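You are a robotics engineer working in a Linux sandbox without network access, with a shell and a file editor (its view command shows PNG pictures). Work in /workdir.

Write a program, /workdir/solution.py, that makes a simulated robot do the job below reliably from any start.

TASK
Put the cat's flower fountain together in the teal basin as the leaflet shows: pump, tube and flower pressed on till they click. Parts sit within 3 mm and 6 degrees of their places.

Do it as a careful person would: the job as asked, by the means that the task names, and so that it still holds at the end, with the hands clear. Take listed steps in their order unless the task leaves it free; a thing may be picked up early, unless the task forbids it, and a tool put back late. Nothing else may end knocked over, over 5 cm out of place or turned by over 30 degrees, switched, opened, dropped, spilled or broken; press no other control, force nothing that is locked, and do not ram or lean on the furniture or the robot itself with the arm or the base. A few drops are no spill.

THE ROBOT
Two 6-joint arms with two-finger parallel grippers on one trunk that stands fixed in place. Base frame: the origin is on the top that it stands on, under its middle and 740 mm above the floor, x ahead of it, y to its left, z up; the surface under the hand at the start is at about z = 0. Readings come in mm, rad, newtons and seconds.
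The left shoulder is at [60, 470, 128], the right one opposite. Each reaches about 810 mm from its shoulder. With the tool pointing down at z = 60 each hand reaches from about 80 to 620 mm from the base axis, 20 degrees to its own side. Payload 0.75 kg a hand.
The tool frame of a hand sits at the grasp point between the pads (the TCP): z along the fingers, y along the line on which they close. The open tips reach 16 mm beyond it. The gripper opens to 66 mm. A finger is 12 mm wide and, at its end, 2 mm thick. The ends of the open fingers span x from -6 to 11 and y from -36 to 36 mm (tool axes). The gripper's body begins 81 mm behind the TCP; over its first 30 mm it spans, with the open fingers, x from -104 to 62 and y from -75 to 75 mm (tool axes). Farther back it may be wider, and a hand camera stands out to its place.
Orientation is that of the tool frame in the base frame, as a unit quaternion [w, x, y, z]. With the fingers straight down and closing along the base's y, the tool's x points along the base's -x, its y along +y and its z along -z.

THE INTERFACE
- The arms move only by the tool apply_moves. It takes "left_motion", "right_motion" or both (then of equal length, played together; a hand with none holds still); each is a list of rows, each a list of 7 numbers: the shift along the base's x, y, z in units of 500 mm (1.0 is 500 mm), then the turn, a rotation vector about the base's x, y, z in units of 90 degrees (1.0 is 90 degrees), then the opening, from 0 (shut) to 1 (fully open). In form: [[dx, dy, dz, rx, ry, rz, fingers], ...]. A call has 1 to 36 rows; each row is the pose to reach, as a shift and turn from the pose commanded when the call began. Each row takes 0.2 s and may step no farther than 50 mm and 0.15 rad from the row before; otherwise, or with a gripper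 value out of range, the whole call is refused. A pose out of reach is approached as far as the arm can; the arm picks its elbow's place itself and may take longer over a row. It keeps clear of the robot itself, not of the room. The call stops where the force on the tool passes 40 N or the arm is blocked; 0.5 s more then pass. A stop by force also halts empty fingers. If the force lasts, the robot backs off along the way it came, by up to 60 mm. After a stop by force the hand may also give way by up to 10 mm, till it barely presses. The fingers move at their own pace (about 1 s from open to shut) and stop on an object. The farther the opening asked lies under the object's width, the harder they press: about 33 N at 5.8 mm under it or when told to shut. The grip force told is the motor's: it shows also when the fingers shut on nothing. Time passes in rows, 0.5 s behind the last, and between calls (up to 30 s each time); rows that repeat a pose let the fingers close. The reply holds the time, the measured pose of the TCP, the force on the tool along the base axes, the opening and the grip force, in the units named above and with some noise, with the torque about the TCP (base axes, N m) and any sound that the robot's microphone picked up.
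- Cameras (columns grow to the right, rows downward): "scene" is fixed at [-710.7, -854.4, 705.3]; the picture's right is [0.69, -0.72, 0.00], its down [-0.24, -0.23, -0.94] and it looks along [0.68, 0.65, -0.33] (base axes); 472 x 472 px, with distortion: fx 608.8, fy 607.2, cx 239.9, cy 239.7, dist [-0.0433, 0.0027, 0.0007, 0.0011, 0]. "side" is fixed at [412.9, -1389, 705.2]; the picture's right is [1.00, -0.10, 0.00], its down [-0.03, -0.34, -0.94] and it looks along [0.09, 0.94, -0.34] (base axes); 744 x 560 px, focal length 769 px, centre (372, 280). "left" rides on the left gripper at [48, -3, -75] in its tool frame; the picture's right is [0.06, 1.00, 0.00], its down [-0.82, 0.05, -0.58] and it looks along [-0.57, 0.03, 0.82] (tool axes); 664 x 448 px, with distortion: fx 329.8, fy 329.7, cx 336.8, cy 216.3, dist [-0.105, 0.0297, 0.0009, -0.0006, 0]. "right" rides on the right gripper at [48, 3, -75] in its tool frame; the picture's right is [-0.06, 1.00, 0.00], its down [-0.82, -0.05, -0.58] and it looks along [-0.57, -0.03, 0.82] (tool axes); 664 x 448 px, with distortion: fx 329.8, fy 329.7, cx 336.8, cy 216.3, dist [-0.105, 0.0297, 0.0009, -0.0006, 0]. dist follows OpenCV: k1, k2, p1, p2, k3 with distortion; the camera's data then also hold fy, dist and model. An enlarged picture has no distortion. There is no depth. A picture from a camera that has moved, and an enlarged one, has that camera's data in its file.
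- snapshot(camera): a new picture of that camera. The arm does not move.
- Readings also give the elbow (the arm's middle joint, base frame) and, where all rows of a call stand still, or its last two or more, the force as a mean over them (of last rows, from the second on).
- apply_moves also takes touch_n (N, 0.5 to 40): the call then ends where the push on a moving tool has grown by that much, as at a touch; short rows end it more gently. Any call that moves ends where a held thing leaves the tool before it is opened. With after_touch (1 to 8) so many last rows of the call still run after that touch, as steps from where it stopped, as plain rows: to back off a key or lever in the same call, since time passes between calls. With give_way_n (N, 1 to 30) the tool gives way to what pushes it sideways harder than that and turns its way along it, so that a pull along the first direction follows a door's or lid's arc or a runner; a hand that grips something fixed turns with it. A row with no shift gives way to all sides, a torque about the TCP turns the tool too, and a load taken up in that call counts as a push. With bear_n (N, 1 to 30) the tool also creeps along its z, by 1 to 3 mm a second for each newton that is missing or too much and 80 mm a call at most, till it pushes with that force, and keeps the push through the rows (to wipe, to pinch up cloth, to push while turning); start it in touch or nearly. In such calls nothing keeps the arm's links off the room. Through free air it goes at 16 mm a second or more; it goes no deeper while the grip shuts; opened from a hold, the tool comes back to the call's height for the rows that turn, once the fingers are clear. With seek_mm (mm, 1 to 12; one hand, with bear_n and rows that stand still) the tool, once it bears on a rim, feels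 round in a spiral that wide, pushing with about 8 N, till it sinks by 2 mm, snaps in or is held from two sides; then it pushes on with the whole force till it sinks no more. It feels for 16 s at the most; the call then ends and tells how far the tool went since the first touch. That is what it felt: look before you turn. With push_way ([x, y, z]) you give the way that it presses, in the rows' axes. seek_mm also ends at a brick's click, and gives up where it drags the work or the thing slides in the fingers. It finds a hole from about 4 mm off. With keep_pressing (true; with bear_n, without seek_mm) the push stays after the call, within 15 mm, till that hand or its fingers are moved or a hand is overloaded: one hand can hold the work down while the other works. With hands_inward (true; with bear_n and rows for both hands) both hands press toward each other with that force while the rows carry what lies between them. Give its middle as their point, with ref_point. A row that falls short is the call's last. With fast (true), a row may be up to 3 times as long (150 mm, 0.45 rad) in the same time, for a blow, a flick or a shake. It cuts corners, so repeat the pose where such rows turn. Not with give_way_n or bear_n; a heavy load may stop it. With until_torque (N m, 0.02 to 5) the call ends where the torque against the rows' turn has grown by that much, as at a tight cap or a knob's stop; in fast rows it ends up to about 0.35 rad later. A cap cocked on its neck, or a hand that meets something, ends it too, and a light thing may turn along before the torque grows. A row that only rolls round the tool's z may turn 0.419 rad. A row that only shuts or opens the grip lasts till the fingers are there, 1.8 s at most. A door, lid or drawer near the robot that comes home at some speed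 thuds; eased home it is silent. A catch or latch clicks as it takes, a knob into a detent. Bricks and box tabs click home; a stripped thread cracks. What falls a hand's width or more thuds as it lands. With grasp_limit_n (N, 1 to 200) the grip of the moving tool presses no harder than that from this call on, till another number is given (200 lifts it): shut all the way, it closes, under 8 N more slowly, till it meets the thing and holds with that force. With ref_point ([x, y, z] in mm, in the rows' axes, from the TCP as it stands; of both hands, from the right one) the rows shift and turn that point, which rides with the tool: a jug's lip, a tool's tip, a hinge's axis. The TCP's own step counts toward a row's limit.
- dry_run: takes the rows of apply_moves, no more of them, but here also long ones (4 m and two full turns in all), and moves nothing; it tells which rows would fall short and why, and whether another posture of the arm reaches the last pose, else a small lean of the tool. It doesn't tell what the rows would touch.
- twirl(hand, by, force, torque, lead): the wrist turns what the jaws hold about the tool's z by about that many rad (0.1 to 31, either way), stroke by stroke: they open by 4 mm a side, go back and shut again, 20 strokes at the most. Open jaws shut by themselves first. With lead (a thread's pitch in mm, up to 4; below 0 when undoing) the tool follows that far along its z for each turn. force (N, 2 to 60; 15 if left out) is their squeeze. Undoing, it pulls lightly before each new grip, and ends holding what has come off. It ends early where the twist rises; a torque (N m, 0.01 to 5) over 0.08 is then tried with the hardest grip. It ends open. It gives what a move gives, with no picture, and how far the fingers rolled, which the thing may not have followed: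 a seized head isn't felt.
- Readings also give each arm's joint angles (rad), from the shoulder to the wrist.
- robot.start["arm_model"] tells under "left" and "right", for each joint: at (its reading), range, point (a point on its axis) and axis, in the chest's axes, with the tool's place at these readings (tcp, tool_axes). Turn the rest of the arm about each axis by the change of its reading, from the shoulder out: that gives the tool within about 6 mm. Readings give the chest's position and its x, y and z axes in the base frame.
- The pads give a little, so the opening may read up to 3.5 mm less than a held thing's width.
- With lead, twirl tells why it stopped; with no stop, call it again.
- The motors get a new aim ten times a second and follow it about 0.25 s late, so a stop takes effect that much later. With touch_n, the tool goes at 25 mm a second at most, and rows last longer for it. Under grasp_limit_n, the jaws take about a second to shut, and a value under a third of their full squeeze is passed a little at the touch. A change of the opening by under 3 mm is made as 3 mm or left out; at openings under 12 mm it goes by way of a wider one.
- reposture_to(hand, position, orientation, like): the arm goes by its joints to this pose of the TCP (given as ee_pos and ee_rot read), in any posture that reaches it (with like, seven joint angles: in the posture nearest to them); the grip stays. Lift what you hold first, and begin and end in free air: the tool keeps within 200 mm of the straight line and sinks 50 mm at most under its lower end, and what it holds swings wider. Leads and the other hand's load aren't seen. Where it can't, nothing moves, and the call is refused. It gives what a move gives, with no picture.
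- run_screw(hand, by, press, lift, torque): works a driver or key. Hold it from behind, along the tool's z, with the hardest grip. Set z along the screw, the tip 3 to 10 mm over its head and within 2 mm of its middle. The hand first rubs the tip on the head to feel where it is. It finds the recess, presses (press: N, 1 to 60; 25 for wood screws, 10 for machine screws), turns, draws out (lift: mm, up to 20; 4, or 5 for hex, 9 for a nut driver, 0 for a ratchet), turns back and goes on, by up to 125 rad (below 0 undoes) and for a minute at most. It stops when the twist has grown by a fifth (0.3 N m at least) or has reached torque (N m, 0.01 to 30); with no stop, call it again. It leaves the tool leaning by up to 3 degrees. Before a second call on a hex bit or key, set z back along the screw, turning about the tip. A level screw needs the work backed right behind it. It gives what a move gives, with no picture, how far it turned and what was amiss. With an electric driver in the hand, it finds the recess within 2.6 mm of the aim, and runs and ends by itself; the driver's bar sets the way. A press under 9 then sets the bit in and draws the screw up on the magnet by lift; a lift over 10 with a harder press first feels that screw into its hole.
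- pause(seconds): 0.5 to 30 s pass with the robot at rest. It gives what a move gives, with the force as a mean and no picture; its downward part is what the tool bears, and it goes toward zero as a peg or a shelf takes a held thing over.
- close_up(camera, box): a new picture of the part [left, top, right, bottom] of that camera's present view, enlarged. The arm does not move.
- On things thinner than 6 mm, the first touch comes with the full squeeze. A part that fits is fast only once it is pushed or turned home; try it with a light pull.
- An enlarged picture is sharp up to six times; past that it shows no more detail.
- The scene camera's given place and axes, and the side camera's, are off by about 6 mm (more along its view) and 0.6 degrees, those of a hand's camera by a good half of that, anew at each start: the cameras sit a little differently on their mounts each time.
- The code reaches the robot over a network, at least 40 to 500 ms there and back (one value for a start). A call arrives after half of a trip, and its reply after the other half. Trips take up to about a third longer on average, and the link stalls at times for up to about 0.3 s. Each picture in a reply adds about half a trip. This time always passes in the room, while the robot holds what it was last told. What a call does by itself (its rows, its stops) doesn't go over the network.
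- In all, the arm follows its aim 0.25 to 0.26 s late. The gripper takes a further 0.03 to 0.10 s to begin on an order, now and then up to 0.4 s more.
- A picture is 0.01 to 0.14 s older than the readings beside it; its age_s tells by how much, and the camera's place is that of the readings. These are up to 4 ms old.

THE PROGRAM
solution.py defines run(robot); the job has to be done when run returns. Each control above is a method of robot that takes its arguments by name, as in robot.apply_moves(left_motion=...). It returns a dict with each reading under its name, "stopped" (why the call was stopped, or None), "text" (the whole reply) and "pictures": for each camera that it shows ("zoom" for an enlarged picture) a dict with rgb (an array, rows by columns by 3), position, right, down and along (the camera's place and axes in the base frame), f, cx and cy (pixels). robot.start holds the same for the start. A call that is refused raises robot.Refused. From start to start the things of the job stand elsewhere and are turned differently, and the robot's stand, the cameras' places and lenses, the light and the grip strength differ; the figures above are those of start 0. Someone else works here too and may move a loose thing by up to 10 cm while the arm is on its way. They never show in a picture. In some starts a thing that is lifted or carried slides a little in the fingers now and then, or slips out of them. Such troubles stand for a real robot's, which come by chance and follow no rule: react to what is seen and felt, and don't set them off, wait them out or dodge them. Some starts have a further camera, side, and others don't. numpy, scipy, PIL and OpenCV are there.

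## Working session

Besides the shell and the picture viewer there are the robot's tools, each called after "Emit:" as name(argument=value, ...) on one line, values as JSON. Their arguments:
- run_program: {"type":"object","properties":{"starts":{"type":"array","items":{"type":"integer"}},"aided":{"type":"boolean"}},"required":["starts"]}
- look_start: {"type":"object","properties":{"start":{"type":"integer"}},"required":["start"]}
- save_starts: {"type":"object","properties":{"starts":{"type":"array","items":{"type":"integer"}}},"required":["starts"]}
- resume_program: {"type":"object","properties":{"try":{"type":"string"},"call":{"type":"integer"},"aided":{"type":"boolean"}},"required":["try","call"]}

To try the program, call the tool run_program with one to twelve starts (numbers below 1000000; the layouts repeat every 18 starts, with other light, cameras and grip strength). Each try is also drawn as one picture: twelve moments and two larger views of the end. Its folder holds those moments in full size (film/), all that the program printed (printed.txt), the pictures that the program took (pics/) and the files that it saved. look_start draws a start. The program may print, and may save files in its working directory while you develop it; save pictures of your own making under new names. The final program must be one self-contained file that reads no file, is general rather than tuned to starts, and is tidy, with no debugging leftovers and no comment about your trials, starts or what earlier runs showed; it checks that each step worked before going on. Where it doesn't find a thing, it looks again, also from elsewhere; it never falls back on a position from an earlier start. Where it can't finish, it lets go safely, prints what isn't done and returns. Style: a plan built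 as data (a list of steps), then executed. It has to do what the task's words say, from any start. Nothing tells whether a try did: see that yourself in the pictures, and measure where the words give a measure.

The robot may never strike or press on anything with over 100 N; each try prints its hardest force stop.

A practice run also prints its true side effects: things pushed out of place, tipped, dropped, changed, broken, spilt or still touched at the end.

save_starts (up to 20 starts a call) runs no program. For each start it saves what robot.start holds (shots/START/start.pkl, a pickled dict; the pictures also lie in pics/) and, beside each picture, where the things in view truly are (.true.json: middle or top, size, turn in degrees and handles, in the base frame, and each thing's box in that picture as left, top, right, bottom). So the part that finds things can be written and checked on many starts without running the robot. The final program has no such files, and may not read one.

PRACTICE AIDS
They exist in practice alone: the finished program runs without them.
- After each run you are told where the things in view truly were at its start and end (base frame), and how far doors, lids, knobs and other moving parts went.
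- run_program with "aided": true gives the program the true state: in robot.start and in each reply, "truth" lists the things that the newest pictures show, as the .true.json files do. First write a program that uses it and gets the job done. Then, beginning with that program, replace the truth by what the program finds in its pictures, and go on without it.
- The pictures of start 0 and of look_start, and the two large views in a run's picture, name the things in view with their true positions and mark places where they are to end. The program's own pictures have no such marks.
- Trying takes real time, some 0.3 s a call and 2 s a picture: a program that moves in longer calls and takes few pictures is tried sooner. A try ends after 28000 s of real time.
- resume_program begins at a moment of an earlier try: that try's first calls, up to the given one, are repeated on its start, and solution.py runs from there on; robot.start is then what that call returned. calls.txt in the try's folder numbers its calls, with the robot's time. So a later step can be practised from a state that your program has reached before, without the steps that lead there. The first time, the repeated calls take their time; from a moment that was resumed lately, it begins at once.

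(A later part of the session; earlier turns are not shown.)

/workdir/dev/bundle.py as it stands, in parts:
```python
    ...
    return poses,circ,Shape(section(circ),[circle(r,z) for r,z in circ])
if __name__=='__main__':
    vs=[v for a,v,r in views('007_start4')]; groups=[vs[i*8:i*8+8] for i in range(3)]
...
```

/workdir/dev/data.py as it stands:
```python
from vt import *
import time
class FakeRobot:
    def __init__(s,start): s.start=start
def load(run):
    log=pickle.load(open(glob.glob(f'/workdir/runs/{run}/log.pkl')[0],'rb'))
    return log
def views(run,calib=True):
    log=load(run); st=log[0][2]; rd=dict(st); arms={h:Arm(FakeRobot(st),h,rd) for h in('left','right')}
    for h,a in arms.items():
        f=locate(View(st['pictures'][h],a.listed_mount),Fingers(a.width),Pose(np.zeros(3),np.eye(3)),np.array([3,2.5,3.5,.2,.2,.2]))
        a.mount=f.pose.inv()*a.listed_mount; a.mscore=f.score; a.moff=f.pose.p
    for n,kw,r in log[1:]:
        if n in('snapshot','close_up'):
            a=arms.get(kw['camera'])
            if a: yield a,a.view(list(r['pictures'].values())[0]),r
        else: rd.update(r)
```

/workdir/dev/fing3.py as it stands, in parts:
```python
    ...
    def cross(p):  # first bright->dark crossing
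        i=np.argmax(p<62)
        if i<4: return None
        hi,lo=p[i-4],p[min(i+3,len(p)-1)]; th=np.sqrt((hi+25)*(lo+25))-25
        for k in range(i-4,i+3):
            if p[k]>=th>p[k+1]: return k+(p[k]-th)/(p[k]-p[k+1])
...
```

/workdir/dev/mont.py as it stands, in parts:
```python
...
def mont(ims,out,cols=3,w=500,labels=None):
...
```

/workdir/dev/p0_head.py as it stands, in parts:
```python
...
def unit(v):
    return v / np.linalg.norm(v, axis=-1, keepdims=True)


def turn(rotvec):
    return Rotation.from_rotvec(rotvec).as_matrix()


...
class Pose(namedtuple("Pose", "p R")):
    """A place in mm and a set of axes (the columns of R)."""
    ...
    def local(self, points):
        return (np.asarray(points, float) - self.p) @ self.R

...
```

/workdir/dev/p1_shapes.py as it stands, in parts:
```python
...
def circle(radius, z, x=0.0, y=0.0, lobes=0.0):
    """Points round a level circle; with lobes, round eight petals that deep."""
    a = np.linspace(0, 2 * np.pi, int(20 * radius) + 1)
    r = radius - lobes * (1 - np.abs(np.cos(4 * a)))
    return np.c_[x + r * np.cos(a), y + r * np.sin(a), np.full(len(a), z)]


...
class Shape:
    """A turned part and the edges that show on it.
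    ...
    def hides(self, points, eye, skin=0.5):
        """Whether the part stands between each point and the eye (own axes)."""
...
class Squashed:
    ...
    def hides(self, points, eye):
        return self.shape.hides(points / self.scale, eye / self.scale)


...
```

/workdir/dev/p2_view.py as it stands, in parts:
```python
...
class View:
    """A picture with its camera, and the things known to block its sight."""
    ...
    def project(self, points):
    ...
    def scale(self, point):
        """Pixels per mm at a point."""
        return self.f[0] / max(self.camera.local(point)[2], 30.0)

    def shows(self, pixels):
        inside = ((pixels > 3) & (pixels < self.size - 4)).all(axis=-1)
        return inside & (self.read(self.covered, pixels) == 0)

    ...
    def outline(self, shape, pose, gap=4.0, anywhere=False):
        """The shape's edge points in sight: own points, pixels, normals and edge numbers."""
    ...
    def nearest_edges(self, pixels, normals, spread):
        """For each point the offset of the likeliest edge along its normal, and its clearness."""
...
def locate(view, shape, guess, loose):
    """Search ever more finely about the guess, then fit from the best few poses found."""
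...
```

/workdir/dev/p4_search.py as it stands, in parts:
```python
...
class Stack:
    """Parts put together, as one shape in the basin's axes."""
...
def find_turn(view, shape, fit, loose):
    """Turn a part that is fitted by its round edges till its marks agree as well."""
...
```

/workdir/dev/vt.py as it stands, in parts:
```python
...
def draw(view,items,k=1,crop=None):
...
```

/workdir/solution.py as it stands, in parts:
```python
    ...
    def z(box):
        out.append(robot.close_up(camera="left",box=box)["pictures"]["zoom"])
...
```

View /tmp/m.png

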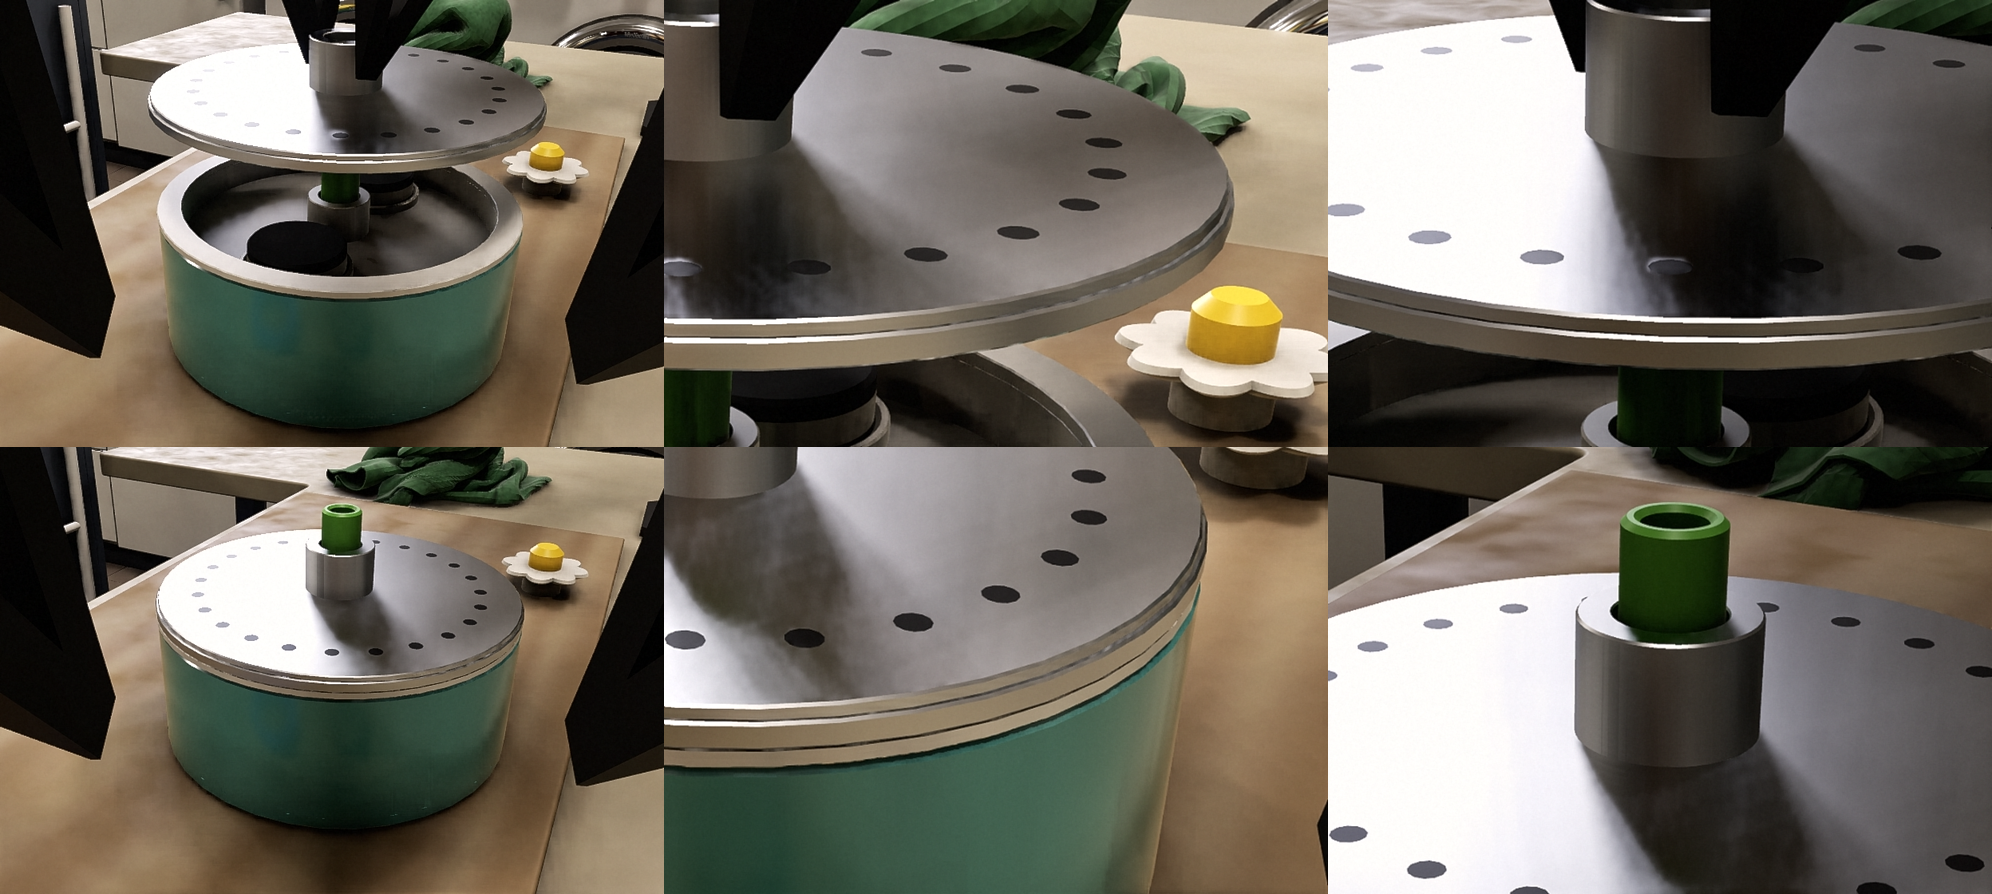

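```bash
cd /workdir/dev; cat > b4.py <<'E'
from data import *
np.set_printoptions(precision=2)
Zs=pickle.load(open('/workdir/runs/013_start3/z.pkl','rb'))
V=[View(p) for p in Zs]
B=SHAPES['basin']
base=Stack([('basin',ORIGIN),('tube',Pose(np.array([0,0,38.]),np.eye(3)))])
disc=Pose(np.array([0,0,65.]),np.eye(3))
class Only:
    def __init__(s,sh,blk): s.sh,s.blk=sh,blk
    def edges(s,eye,gap):
        p,t,n=s.sh.edges(eye,gap); ok=np.ones(len(p),bool)
        for b,q in s.blk: ok&=~b.hides(q.local(p),q.local(eye),2.5)
        return p[ok],t[ok],n[ok]
def bundle(vs,shape,pose,it=8):
    for span in np.geomspace(.8,.15,it):
        A=[];b=[];w=[]
        for v in vs:
            own,px,nr,num=v.outline(shape,pose,gap=5); sc=v.scale(pose.p); width=max(span*sc,.9)
            if not len(own): continue
            off,cl=v.nearest_edges(px,nr,width); arm=own@pose.R.T
            g=np.stack([((v.project(arm+pose.p+.01*e)-px)*nr).sum(1)/.01 for e in np.eye(3)],1)
            A.append(np.c_[g,np.cross(arm,g)]/sc);b.append(off/sc);w.append(cl/(1+(off/width)**2)**2)
        A=np.vstack(A);b=np.concatenate(b);w=np.concatenate(w)
        x=np.linalg.solve(A.T@(A*w[:,None])+np.diag([1e-3]*3+[1,1,1e3]),A.T@(w*b)); pose=Pose(pose.p+x[:3],turn(x[3:])@pose.R)
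    return pose
def fitc(vs,pose,r,z,blk,x=0,y=0,span=.35):
    for it in range(5):
        A=[];b=[];w=[]
        for v in vs:
            P=circle(r,z,x,y)[::max(1,int(r/12))]; eye=pose.local(v.camera.p); ok=v.shows(v.project(pose.at(P)))
            for s,q in blk: ok&=~s.hides(q.local(P),q.local(eye),12)
            P=P[ok]
            if not len(P): continue
            rad=unit((P-[x,y,z])); tan=np.cross(Z,rad); px=v.project(pose.at(P)); al=v.project(pose.at(P+.05*tan))-px; nr=unit(np.c_[al[:,1],-al[:,0]]); sc=v.scale(pose.p)
            width=max(span*sc*.8**it,.9); off,cl=v.nearest_edges(px,nr,width)
            A.append(np.stack([((v.project(pose.at(P+.01*d))-px)*nr).sum(1)/.01/sc for d in (rad,Z)],1));b.append(off/sc);w.append(cl/(1+(off/width)**2)**2)
        A=np.vstack(A);b=np.concatenate(b);w=np.concatenate(w); d=np.linalg.solve(A.T@(A*w[:,None])+.5*np.eye(2),A.T@(w*b)); r+=d[0];z+=d[1]
    return round(r,2),round(z,2),round(w.mean(),2),len(w)
if __name__=='__main__':
    D=Shape([(9.2,0),(79.7,0),(79.7,3.5),(78.5,4),(78.5,6),(14.9,6),(14.9,25.5),(9.2,25.5),(9.2,0)],[],[])
    dish=(SHAPES['dish'],Pose(np.array([0,0,46.]),np.eye(3)))
    sh=Only(base,[(D,disc),dish])
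    g=Pose(np.array([277,-30,8.]),np.eye(3))
    f=locate(V[7],sh,g,np.array([8,8,6,3,3,.1])); print(f)
    pose=bundle(V[6:],sh,f.pose); print(pose.p-f.pose.p)
    blk=[(D,disc),dish,(B,ORIGIN)]
    for r,z in((79.75,1),(79.75,60.5),(79.75,62),(79.75,64.5),(79.75,65.5),(79.75,68.5),(78.75,69.5),(78.75,70.5),(78.5,71),(15,71),(15,90.3),(14.5,91),(9.2,91),(8.5,105),(7.5,106)):
        print((r,z),fitc(V[7:],pose,r,z,blk))
    ims=[]
    for i in (7,8,9,10,11): ims.append(draw(V[i],[(sh,pose),(SHAPES['disc'].plain,pose*disc)])[::-1,::-1])
    mont(ims,'/tmp/m.png',3,664)
E
python3 b4.py
```

```text
Fit(pose=Pose(p=array([275.21, -29.93,  -0.96]), R=array([[ 1.  ,  0.  ,  0.01],
       [ 0.  ,  1.  , -0.03],
       [-0.01,  0.03,  1.  ]])), score=np.float64(0.8285038724716647), seen=np.float64(746.0479591737007), doubt=array([0.15, 0.18, 0.14, 0.  , 0.  , 0.  ]))
[-0.33 -0.1   0.02]
(79.75, 1) (np.float64(79.6), np.float64(1.05), np.float64(0.68), 106)
(79.75, 60.5) (np.float64(79.85), np.float64(60.57), np.float64(0.73), 278)
(79.75, 62) (np.float64(80.02), np.float64(63.02), np.float64(0.59), 285)
(79.75, 64.5) (np.float64(79.8), np.float64(63.64), np.float64(0.32), 276)
(79.75, 65.5) (np.float64(80.18), np.float64(66.84), np.float64(0.35), 289)
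(79.75, 68.5) (np.float64(80.02), np.float64(68.19), np.float64(0.39), 317)
(78.75, 69.5) (np.float64(78.95), np.float64(69.5), np.float64(0.6), 291)
(78.75, 70.5) (np.float64(79.01), np.float64(70.33), np.float64(0.13), 523)
(78.5, 71) (np.float64(78.73), np.float64(71.11), np.float64(0.16), 521)
(15, 71) (np.float64(14.73), np.float64(69.99), np.float64(0.41), 304)
(15, 90.3) (np.float64(14.89), np.float64(90.35), np.float64(0.41), 596)
(14.5, 91) (np.float64(14.61), np.float64(90.41), np.float64(0.24), 584)
(9.2, 91) (np.float64(9.42), np.float64(90.58), np.float64(0.26), 376)
(8.5, 105) (np.float64(8.6), np.float64(104.99), np.float64(0.5), 346)
(7.5, 106) (np.float64(7.42), np.float64(105.77), np.float64(0.54), 300)
```

View /tmp/m.png

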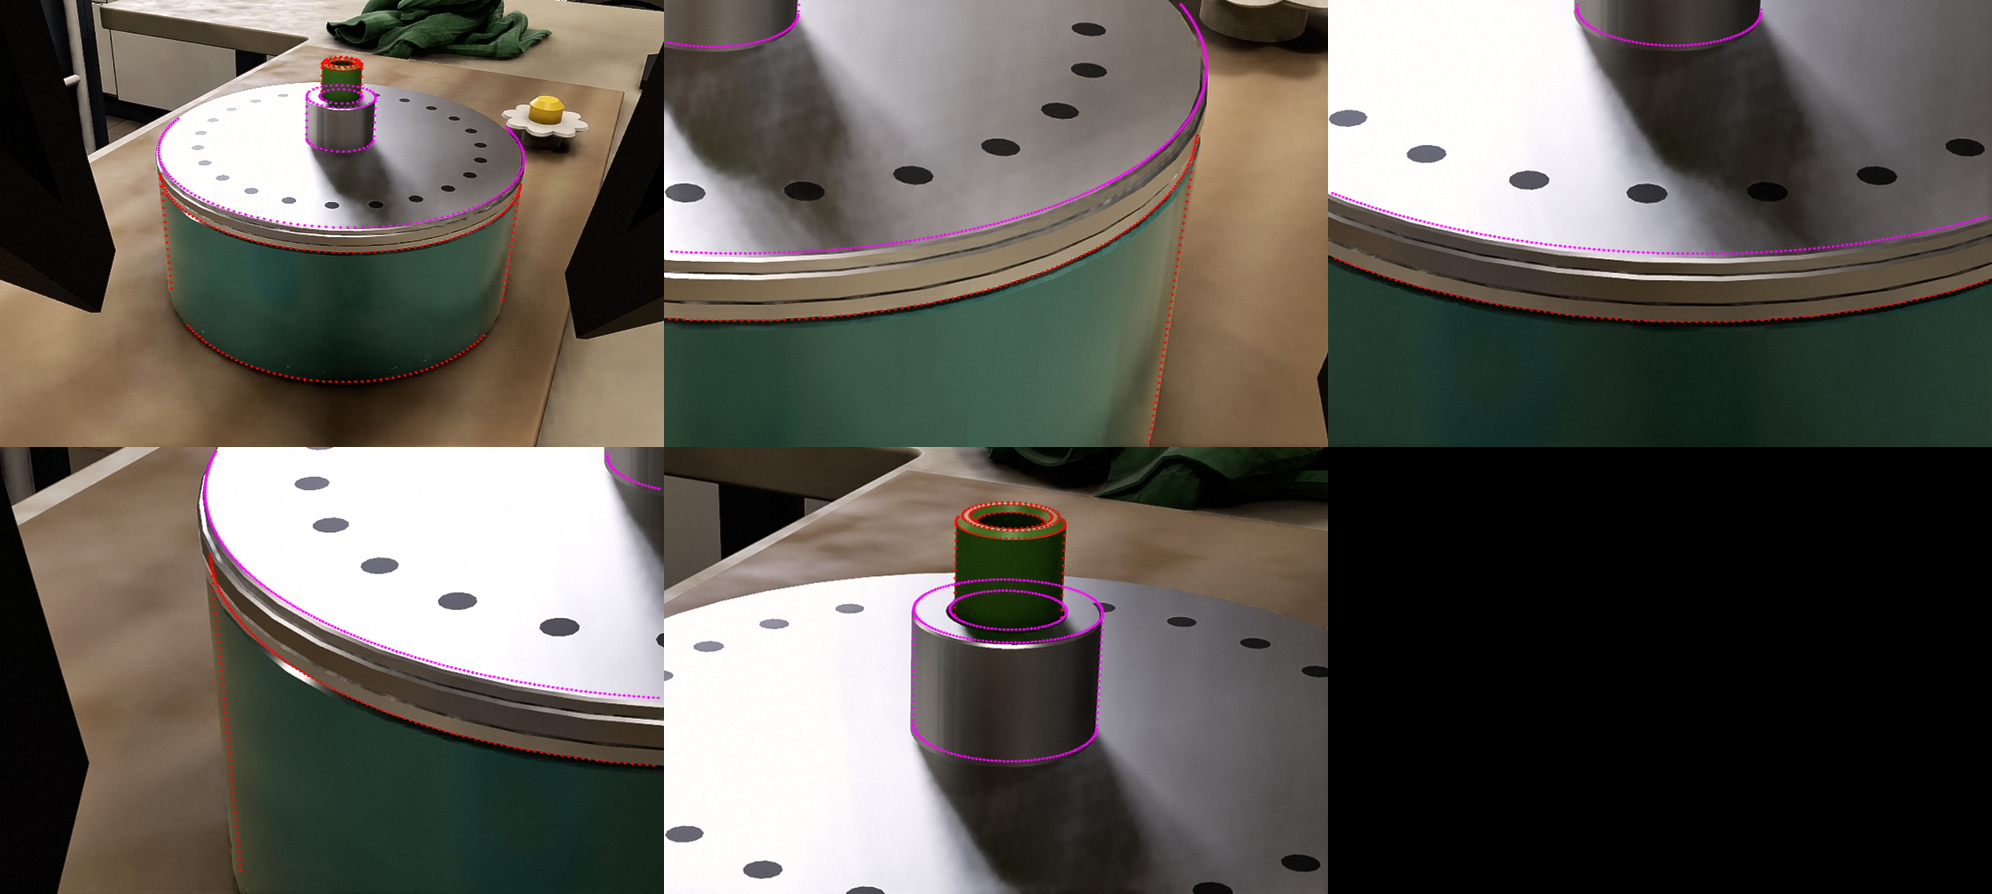

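```bash
cd /workdir/dev; cat > b5.py <<'E'
from b4 import *
from scipy.optimize import least_squares
def dots(r,z): return [circle(2.55,z,r*np.cos(a),r*np.sin(a)) for a in np.arange(24)*np.pi/12]
def mk(P):
    zl,ru,zt,rd,rh,zh=P
    return Shape([(9.2,0),(79.75,0),(79.75,zl),(ru,zl),(ru,zt),(rh,zt),(rh,zh),(9.2,zh),(9.2,0)],[circle(79.75,0.0),circle(79.75,zl),circle(ru,zt),circle(rh,zt),circle(rh,zh)],[(rh,zt,zh)],dots(rd,zt+.05),24)
P=np.array([3,78.7,5.5,62,14.9,25.2])
for vs,z0 in ((V[1:5],112),):
    sh=mk(P); g=Pose(np.array([274,-28,z0+0.]),np.eye(3))
    f=locate(vs[0],sh.plain,g,np.array([8,8,6,3,3,.1])); f=find_turn(vs[0],sh,f,np.array([8,8,6,3,3,3])); print(f.pose.p,f.score)
    pose=f.pose
    for span in np.geomspace(.6,.15,8):
        sh=mk(P); A=[];b=[];w=[]
        for v in vs:
            own,px,nr,num=v.outline(sh,pose,gap=5); sc=v.scale(pose.p); width=max(span*sc,.9)
            off,cl=v.nearest_edges(px,nr,width); arm=own@pose.R.T
            g=np.stack([((v.project(arm+pose.p+.01*e)-px)*nr).sum(1)/.01 for e in np.eye(3)],1)
            gr=(g*(unit(own*[1,1,0])@pose.R.T)).sum(1); gz=g@pose.axis; isd=(num>=5)&(num<29)
            cols=[gz*(num==1),gr*(num==2),gz*((num==2)|(num==3)|isd),gr*isd,gr*((num==3)|(num==4)|(num>=29)),gz*(num==4)]
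            A.append(np.c_[g,np.cross(arm,g),np.array(cols).T]/sc);b.append(off/sc);w.append(cl/(1+(off/width)**2)**2)
        A=np.vstack(A);b=np.concatenate(b);w=np.concatenate(w)
        x=np.linalg.solve(A.T@(A*w[:,None])+1e-2*np.eye(12),A.T@(w*b)); pose=Pose(pose.p+x[:3],turn(x[3:6])@pose.R); P=P+x[6:]
        print(P,pose.p,w.mean())
    mont([draw(v,[(mk(P),pose)])[::-1,::-1] for v in vs],'/tmp/m.png',2,900)
E
python3 b5.py
```

```text
[273.45 -28.61 111.32] 0.7323982356325502
[ 3.3  78.65  5.88 61.93 14.98 25.65] [273.48 -28.81 110.84] 0.748006742238809
[ 3.35 78.59  5.94 61.92 15.   25.8 ] [273.47 -28.86 110.76] 0.8031377862543646
[ 3.36 78.53  5.93 61.9  15.   25.93] [273.45 -28.86 110.77] 0.7885835003382794
[ 3.37 78.51  5.93 61.89 14.99 26.  ] [273.44 -28.86 110.77] 0.7700375548959595
[ 3.37 78.51  5.93 61.89 14.99 26.02] [273.44 -28.85 110.78] 0.7435737942378167
[ 3.37 78.5   5.92 61.89 14.99 26.02] [273.44 -28.85 110.78] 0.7069928910261648
[ 3.37 78.5   5.92 61.88 14.98 26.02] [273.44 -28.84 110.79] 0.6627328760190639
[ 3.36 78.5   5.92 61.88 14.98 26.01] [273.44 -28.83 110.8 ] 0.6123577854181163
```

View /tmp/m.png

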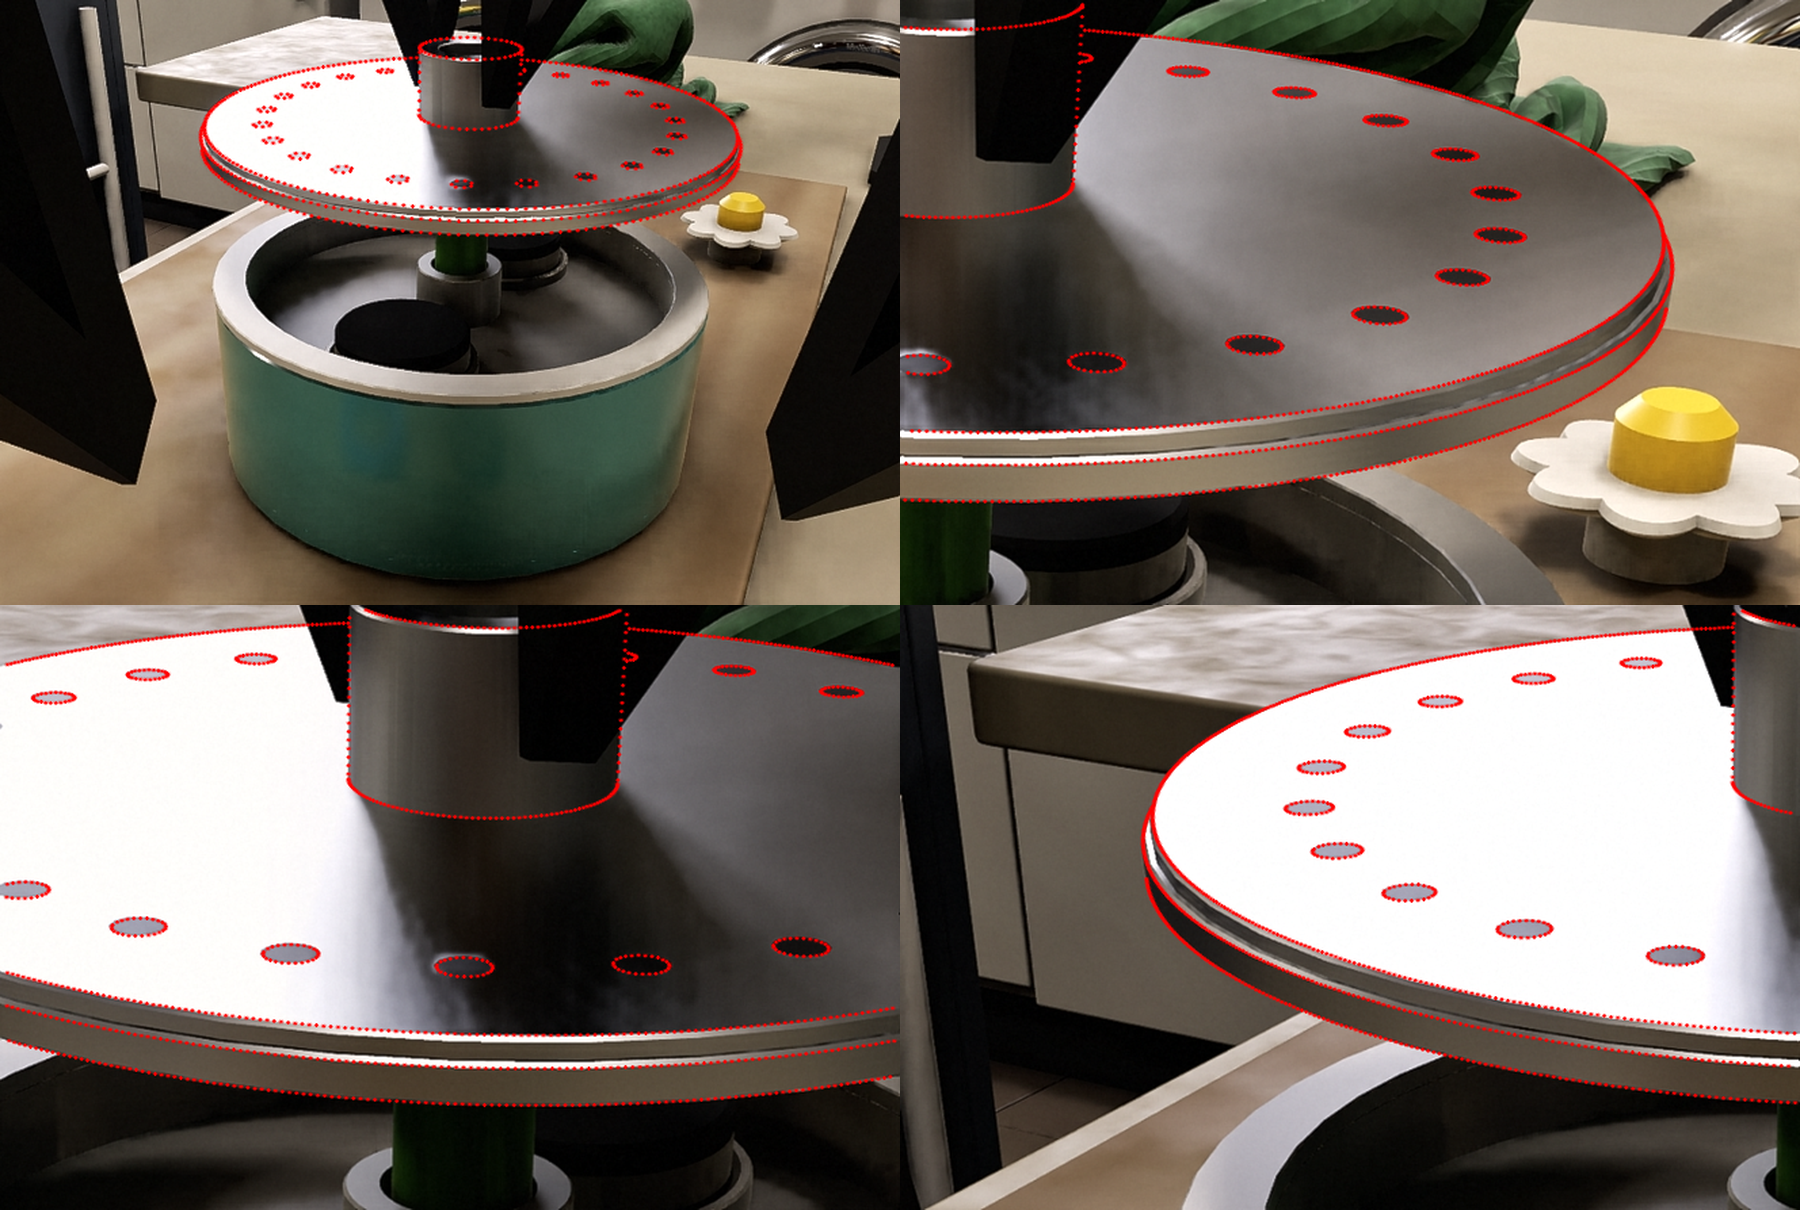

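```bash
cd /workdir; cat > solution.py <<'E'
import numpy as np, pickle
def run(robot):
    out=[]
    def z(box):
        out.append(robot.close_up(camera="right",box=box)["pictures"]["zoom"])
    out.append(robot.snapshot(camera="right")["pictures"]["right"])
    for b in ([190,110,486,310],[235,215,383,315],[300,215,448,315],[235,120,383,220],[300,120,448,220]): z(b)
    robot.apply_moves(left_motion=[[0,0,-.008*k,0,0,0,0] for k in range(1,18)])
    robot.apply_moves(left_motion=[[0,0,0,0,0,0,.65]]*3+[[0,0,.02*k,0,0,0,.65] for k in range(1,12)])
    out.append(robot.snapshot(camera="right")["pictures"]["right"])
    for b in ([190,100,486,300],[235,165,383,265],[300,165,448,265],[235,120,383,220],[300,120,448,220]): z(b)
    pickle.dump(out,open("z.pkl","wb"))
E
```

```text
(no output)
```

Emit:
resume_program(try="012_start3", call=150)

```text
start 3: the program ran to its end; ended at 216 s after 14 calls; force stops 0; side effects: none; picture: runs/014_start3/film.png
truly, at the start (base frame, mm): fountain basin middle [274.0, -33.0, 39.0], turned -89.0 degrees; foam collar middle [279.0, 112.0, 19.0], turned -89.0 degrees; filter dish middle [370.0, 241.0, 18.0], turned -89.0 degrees; charcoal pod middle [202.0, -156.0, 15.0], turned -89.0 degrees; charcoal pod middle [280.0, -175.0, 15.0], turned -89.0 degrees; drinking disc middle [379.0, -303.0, 21.0], turned -89.0 degrees; fountain pump middle [198.0, 88.0, 30.0], turned -89.0 degrees; riser tube middle [208.0, 161.0, 42.0], turned -89.0 degrees; flower spout middle [215.0, -246.0, 24.0], turned -89.0 degrees; flower fountain board middle [316.0, -32.0, 12.0], turned -89.0 degrees; water purifier board middle [310.0, 70.0, -168.0], turned -90.0 degrees; green t-shirt middle [361.0, -502.0,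 32.0], its own corners (two of the hem, then the upper outer ends) [[365.0, -581.0, 1.0], [357.0, -509.0, 1.0], [459.0, -453.0, 1.0], [284.0, -557.0, 1.0]], the middle of its top edge [383.0, -418.0, 5.0], 20% lying open; flower fountain leaflet middle [662.0, 367.0, 133.0], turned -91.0 degrees
truly, at the end (base frame, mm): fountain basin middle [274.0, -33.0, 39.0], turned -89.0 degrees; foam collar middle [274.0, -33.0, 34.0], turned -89.0 degrees; filter dish middle [274.0, -33.0, 64.0], turned -89.0 degrees; charcoal pod middle [202.0, -156.0, 15.0], turned -89.0 degrees; charcoal pod middle [280.0, -175.0, 15.0], turned -89.0 degrees; drinking disc middle [379.0, -303.0, 21.0], turned -89.0 degrees; fountain pump middle [274.0, -33.0, 38.0], turned -93.0 degrees; riser tube middle [274.0, -33.0, 80.0], turned -85.0 degrees; flower spout middle [215.0, -246.0, 24.0], turned -89.0 degrees; flower fountain board middle [316.0, -32.0, 12.0], turned -89.0 degrees; green t-shirt middle [361.0, -502.0, 32.0], its own corners (two of the hem, then the upper outer ends) [[365.0, -581.0, 1.0], [357.0, -509.0, 1.0], [459.0, -453.0, 1.0], [284.0, -557.0, 1.0]], the middle of its top edge [383.0, -418.0, 5.0], 20% lying open; water purifier board middle [310.0, 70.0, -168.0], turned -90.0 degrees; resin cartridge middle [422.0, -205.0, -142.0], turned -90.0 degrees
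```

```bash
cd /workdir; cd dev; cat > b6.py <<'E'
from b4 import *
Zs=pickle.load(open('/workdir/runs/014_start3/z.pkl','rb')); V=[View(p) for p in Zs]
D=SHAPES['dish']; ims=[]
g=Pose(np.array([274,-33,112.]),turn(Z*np.pi/2))
f=locate(V[1],D,g,np.array([8,8,6,3,3,3])); pose=bundle(V[1:6],D,f.pose); print(f.score,pose.p)
for r,z in((79.75,18.3),(79.75,16),(69.2,18.3),(69.2,3),(72.2,.3),(14,19.7)): print((r,z),fitc(V[1:6],pose,r,z,[(D,ORIGIN)]))
st=Stack([('basin',ORIGIN),('pump',Pose(Z*8,np.eye(3))),('collar',Pose(Z*15,np.eye(3))),('tube',Pose(Z*38,np.eye(3)))])
so=Only(st,[]); 
for v in V[:6]: v.blockers=[(D,pose)]
fb=locate(V[1],st,Pose(np.array([274,-33,2.]),np.eye(3)),np.array([8,8,6,3,3,.1])); pb=bundle(V[1:6],st,fb.pose); print(fb.score,pb.local(pose.p),pb.local(pose.p)-fb.pose.local(f.pose.p))
for r,z in((79.6,1),(79.75,60.5),(78.25,62),(75.25,62),(73.75,60.5)): print((r,z),fitc(V[1:6],pb,r,z,[(SHAPES['basin'],ORIGIN),(D,pb.inv()*pose)]))
for i in (1,2,4):
    V[i].blockers=[]; a=V[i].rgb; V[i].rgb=draw(V[i],[(D,pose)]); V[i].blockers=[(D,pose)]; ims.append(draw(V[i],[(st,pb)])[::-1,::-1])
st2=Stack([('basin',ORIGIN),('tube',Pose(Z*38,np.eye(3))),('dish',Pose(Z*46,turn(Z*np.pi/2)))])
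f2=locate(V[7],st2,pb,np.array([2,2,2,1,1,3])); p2=bundle(V[7:],st2,f2.pose); print(f2.score,pb.local(p2.p),pb.local(f2.pose.p))
for r,z in((79.6,1),(79.75,60.5),(79.75,62),(79.75,64.3),(79.2,65),(69.2,64.6),(69.2,49),(14,65.7),(8.5,105)): print((r,z),fitc(V[7:],p2,r,z,[(st2,ORIGIN)]))
for x in(-43,43): print(x,[fitc(V[7:],p2*st2.parts[2][1],r,z,[(D,ORIGIN)],x) for r,z in((20.7,6),(23.35,6.8))] if x<0 else '')
for i in (7,8,10): ims.append(draw(V[i],[(st2,p2)])[::-1,::-1])
mont(ims,'/tmp/m.png',3,664)
E
python3 b6.py 2>&1 | sed 's/np.float64//g'
```

```text
0.6571631709508707 [280.11 -32.29 111.03]
(79.75, 18.3) ((79.87), (18.4), (0.48), 581)
(79.75, 16) ((79.73), (16.01), (0.56), 251)
(69.2, 18.3) ((68.96), (18.45), (0.36), 652)
(69.2, 3) ((69.67), (2.81), (0.5), 234)
(72.2, 0.3) ((71.96), (0.15), (0.49), 270)
(14, 19.7) ((14.47), (19.74), (0.34), 867)
0.6998992839446291 [  0.63   1.4  109.42] [-0.15 -0.04 -0.07]
(79.6, 1) ((79.51), (0.59), (0.39), 240)
(79.75, 60.5) ((79.8), (60.39), (0.69), 337)
(78.25, 62) ((78.21), (61.98), (0.6), 464)
(75.25, 62) ((75.1), (62.08), (0.6), 454)
(73.75, 60.5) ((73.65), (60.46), (0.71), 306)
0.6837833263245597 [0.07 0.22 0.6 ] [-0.03  0.08  0.69]
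(79.6, 1) ((79.3), (0.95), (0.22), 234)
(79.75, 60.5) ((79.69), (59.76), (0.5), 400)
(79.75, 62) ((79.68), (61.94), (0.79), 390)
(79.75, 64.3) ((79.87), (64.36), (0.73), 726)
(79.2, 65) ((79.35), (64.69), (0.52), 724)
(69.2, 64.6) ((68.98), (64.33), (0.68), 771)
(69.2, 49) ((69.23), (48.99), (0.63), 313)
(14, 65.7) ((13.91), (65.48), (0.68), 657)
(8.5, 105) ((8.26), (104.48), (0.73), 88)
-43 [((20.57), (6.04), (0.85), 1127), ((23.06), (7.11), (0.51), 1254)]
43 
```

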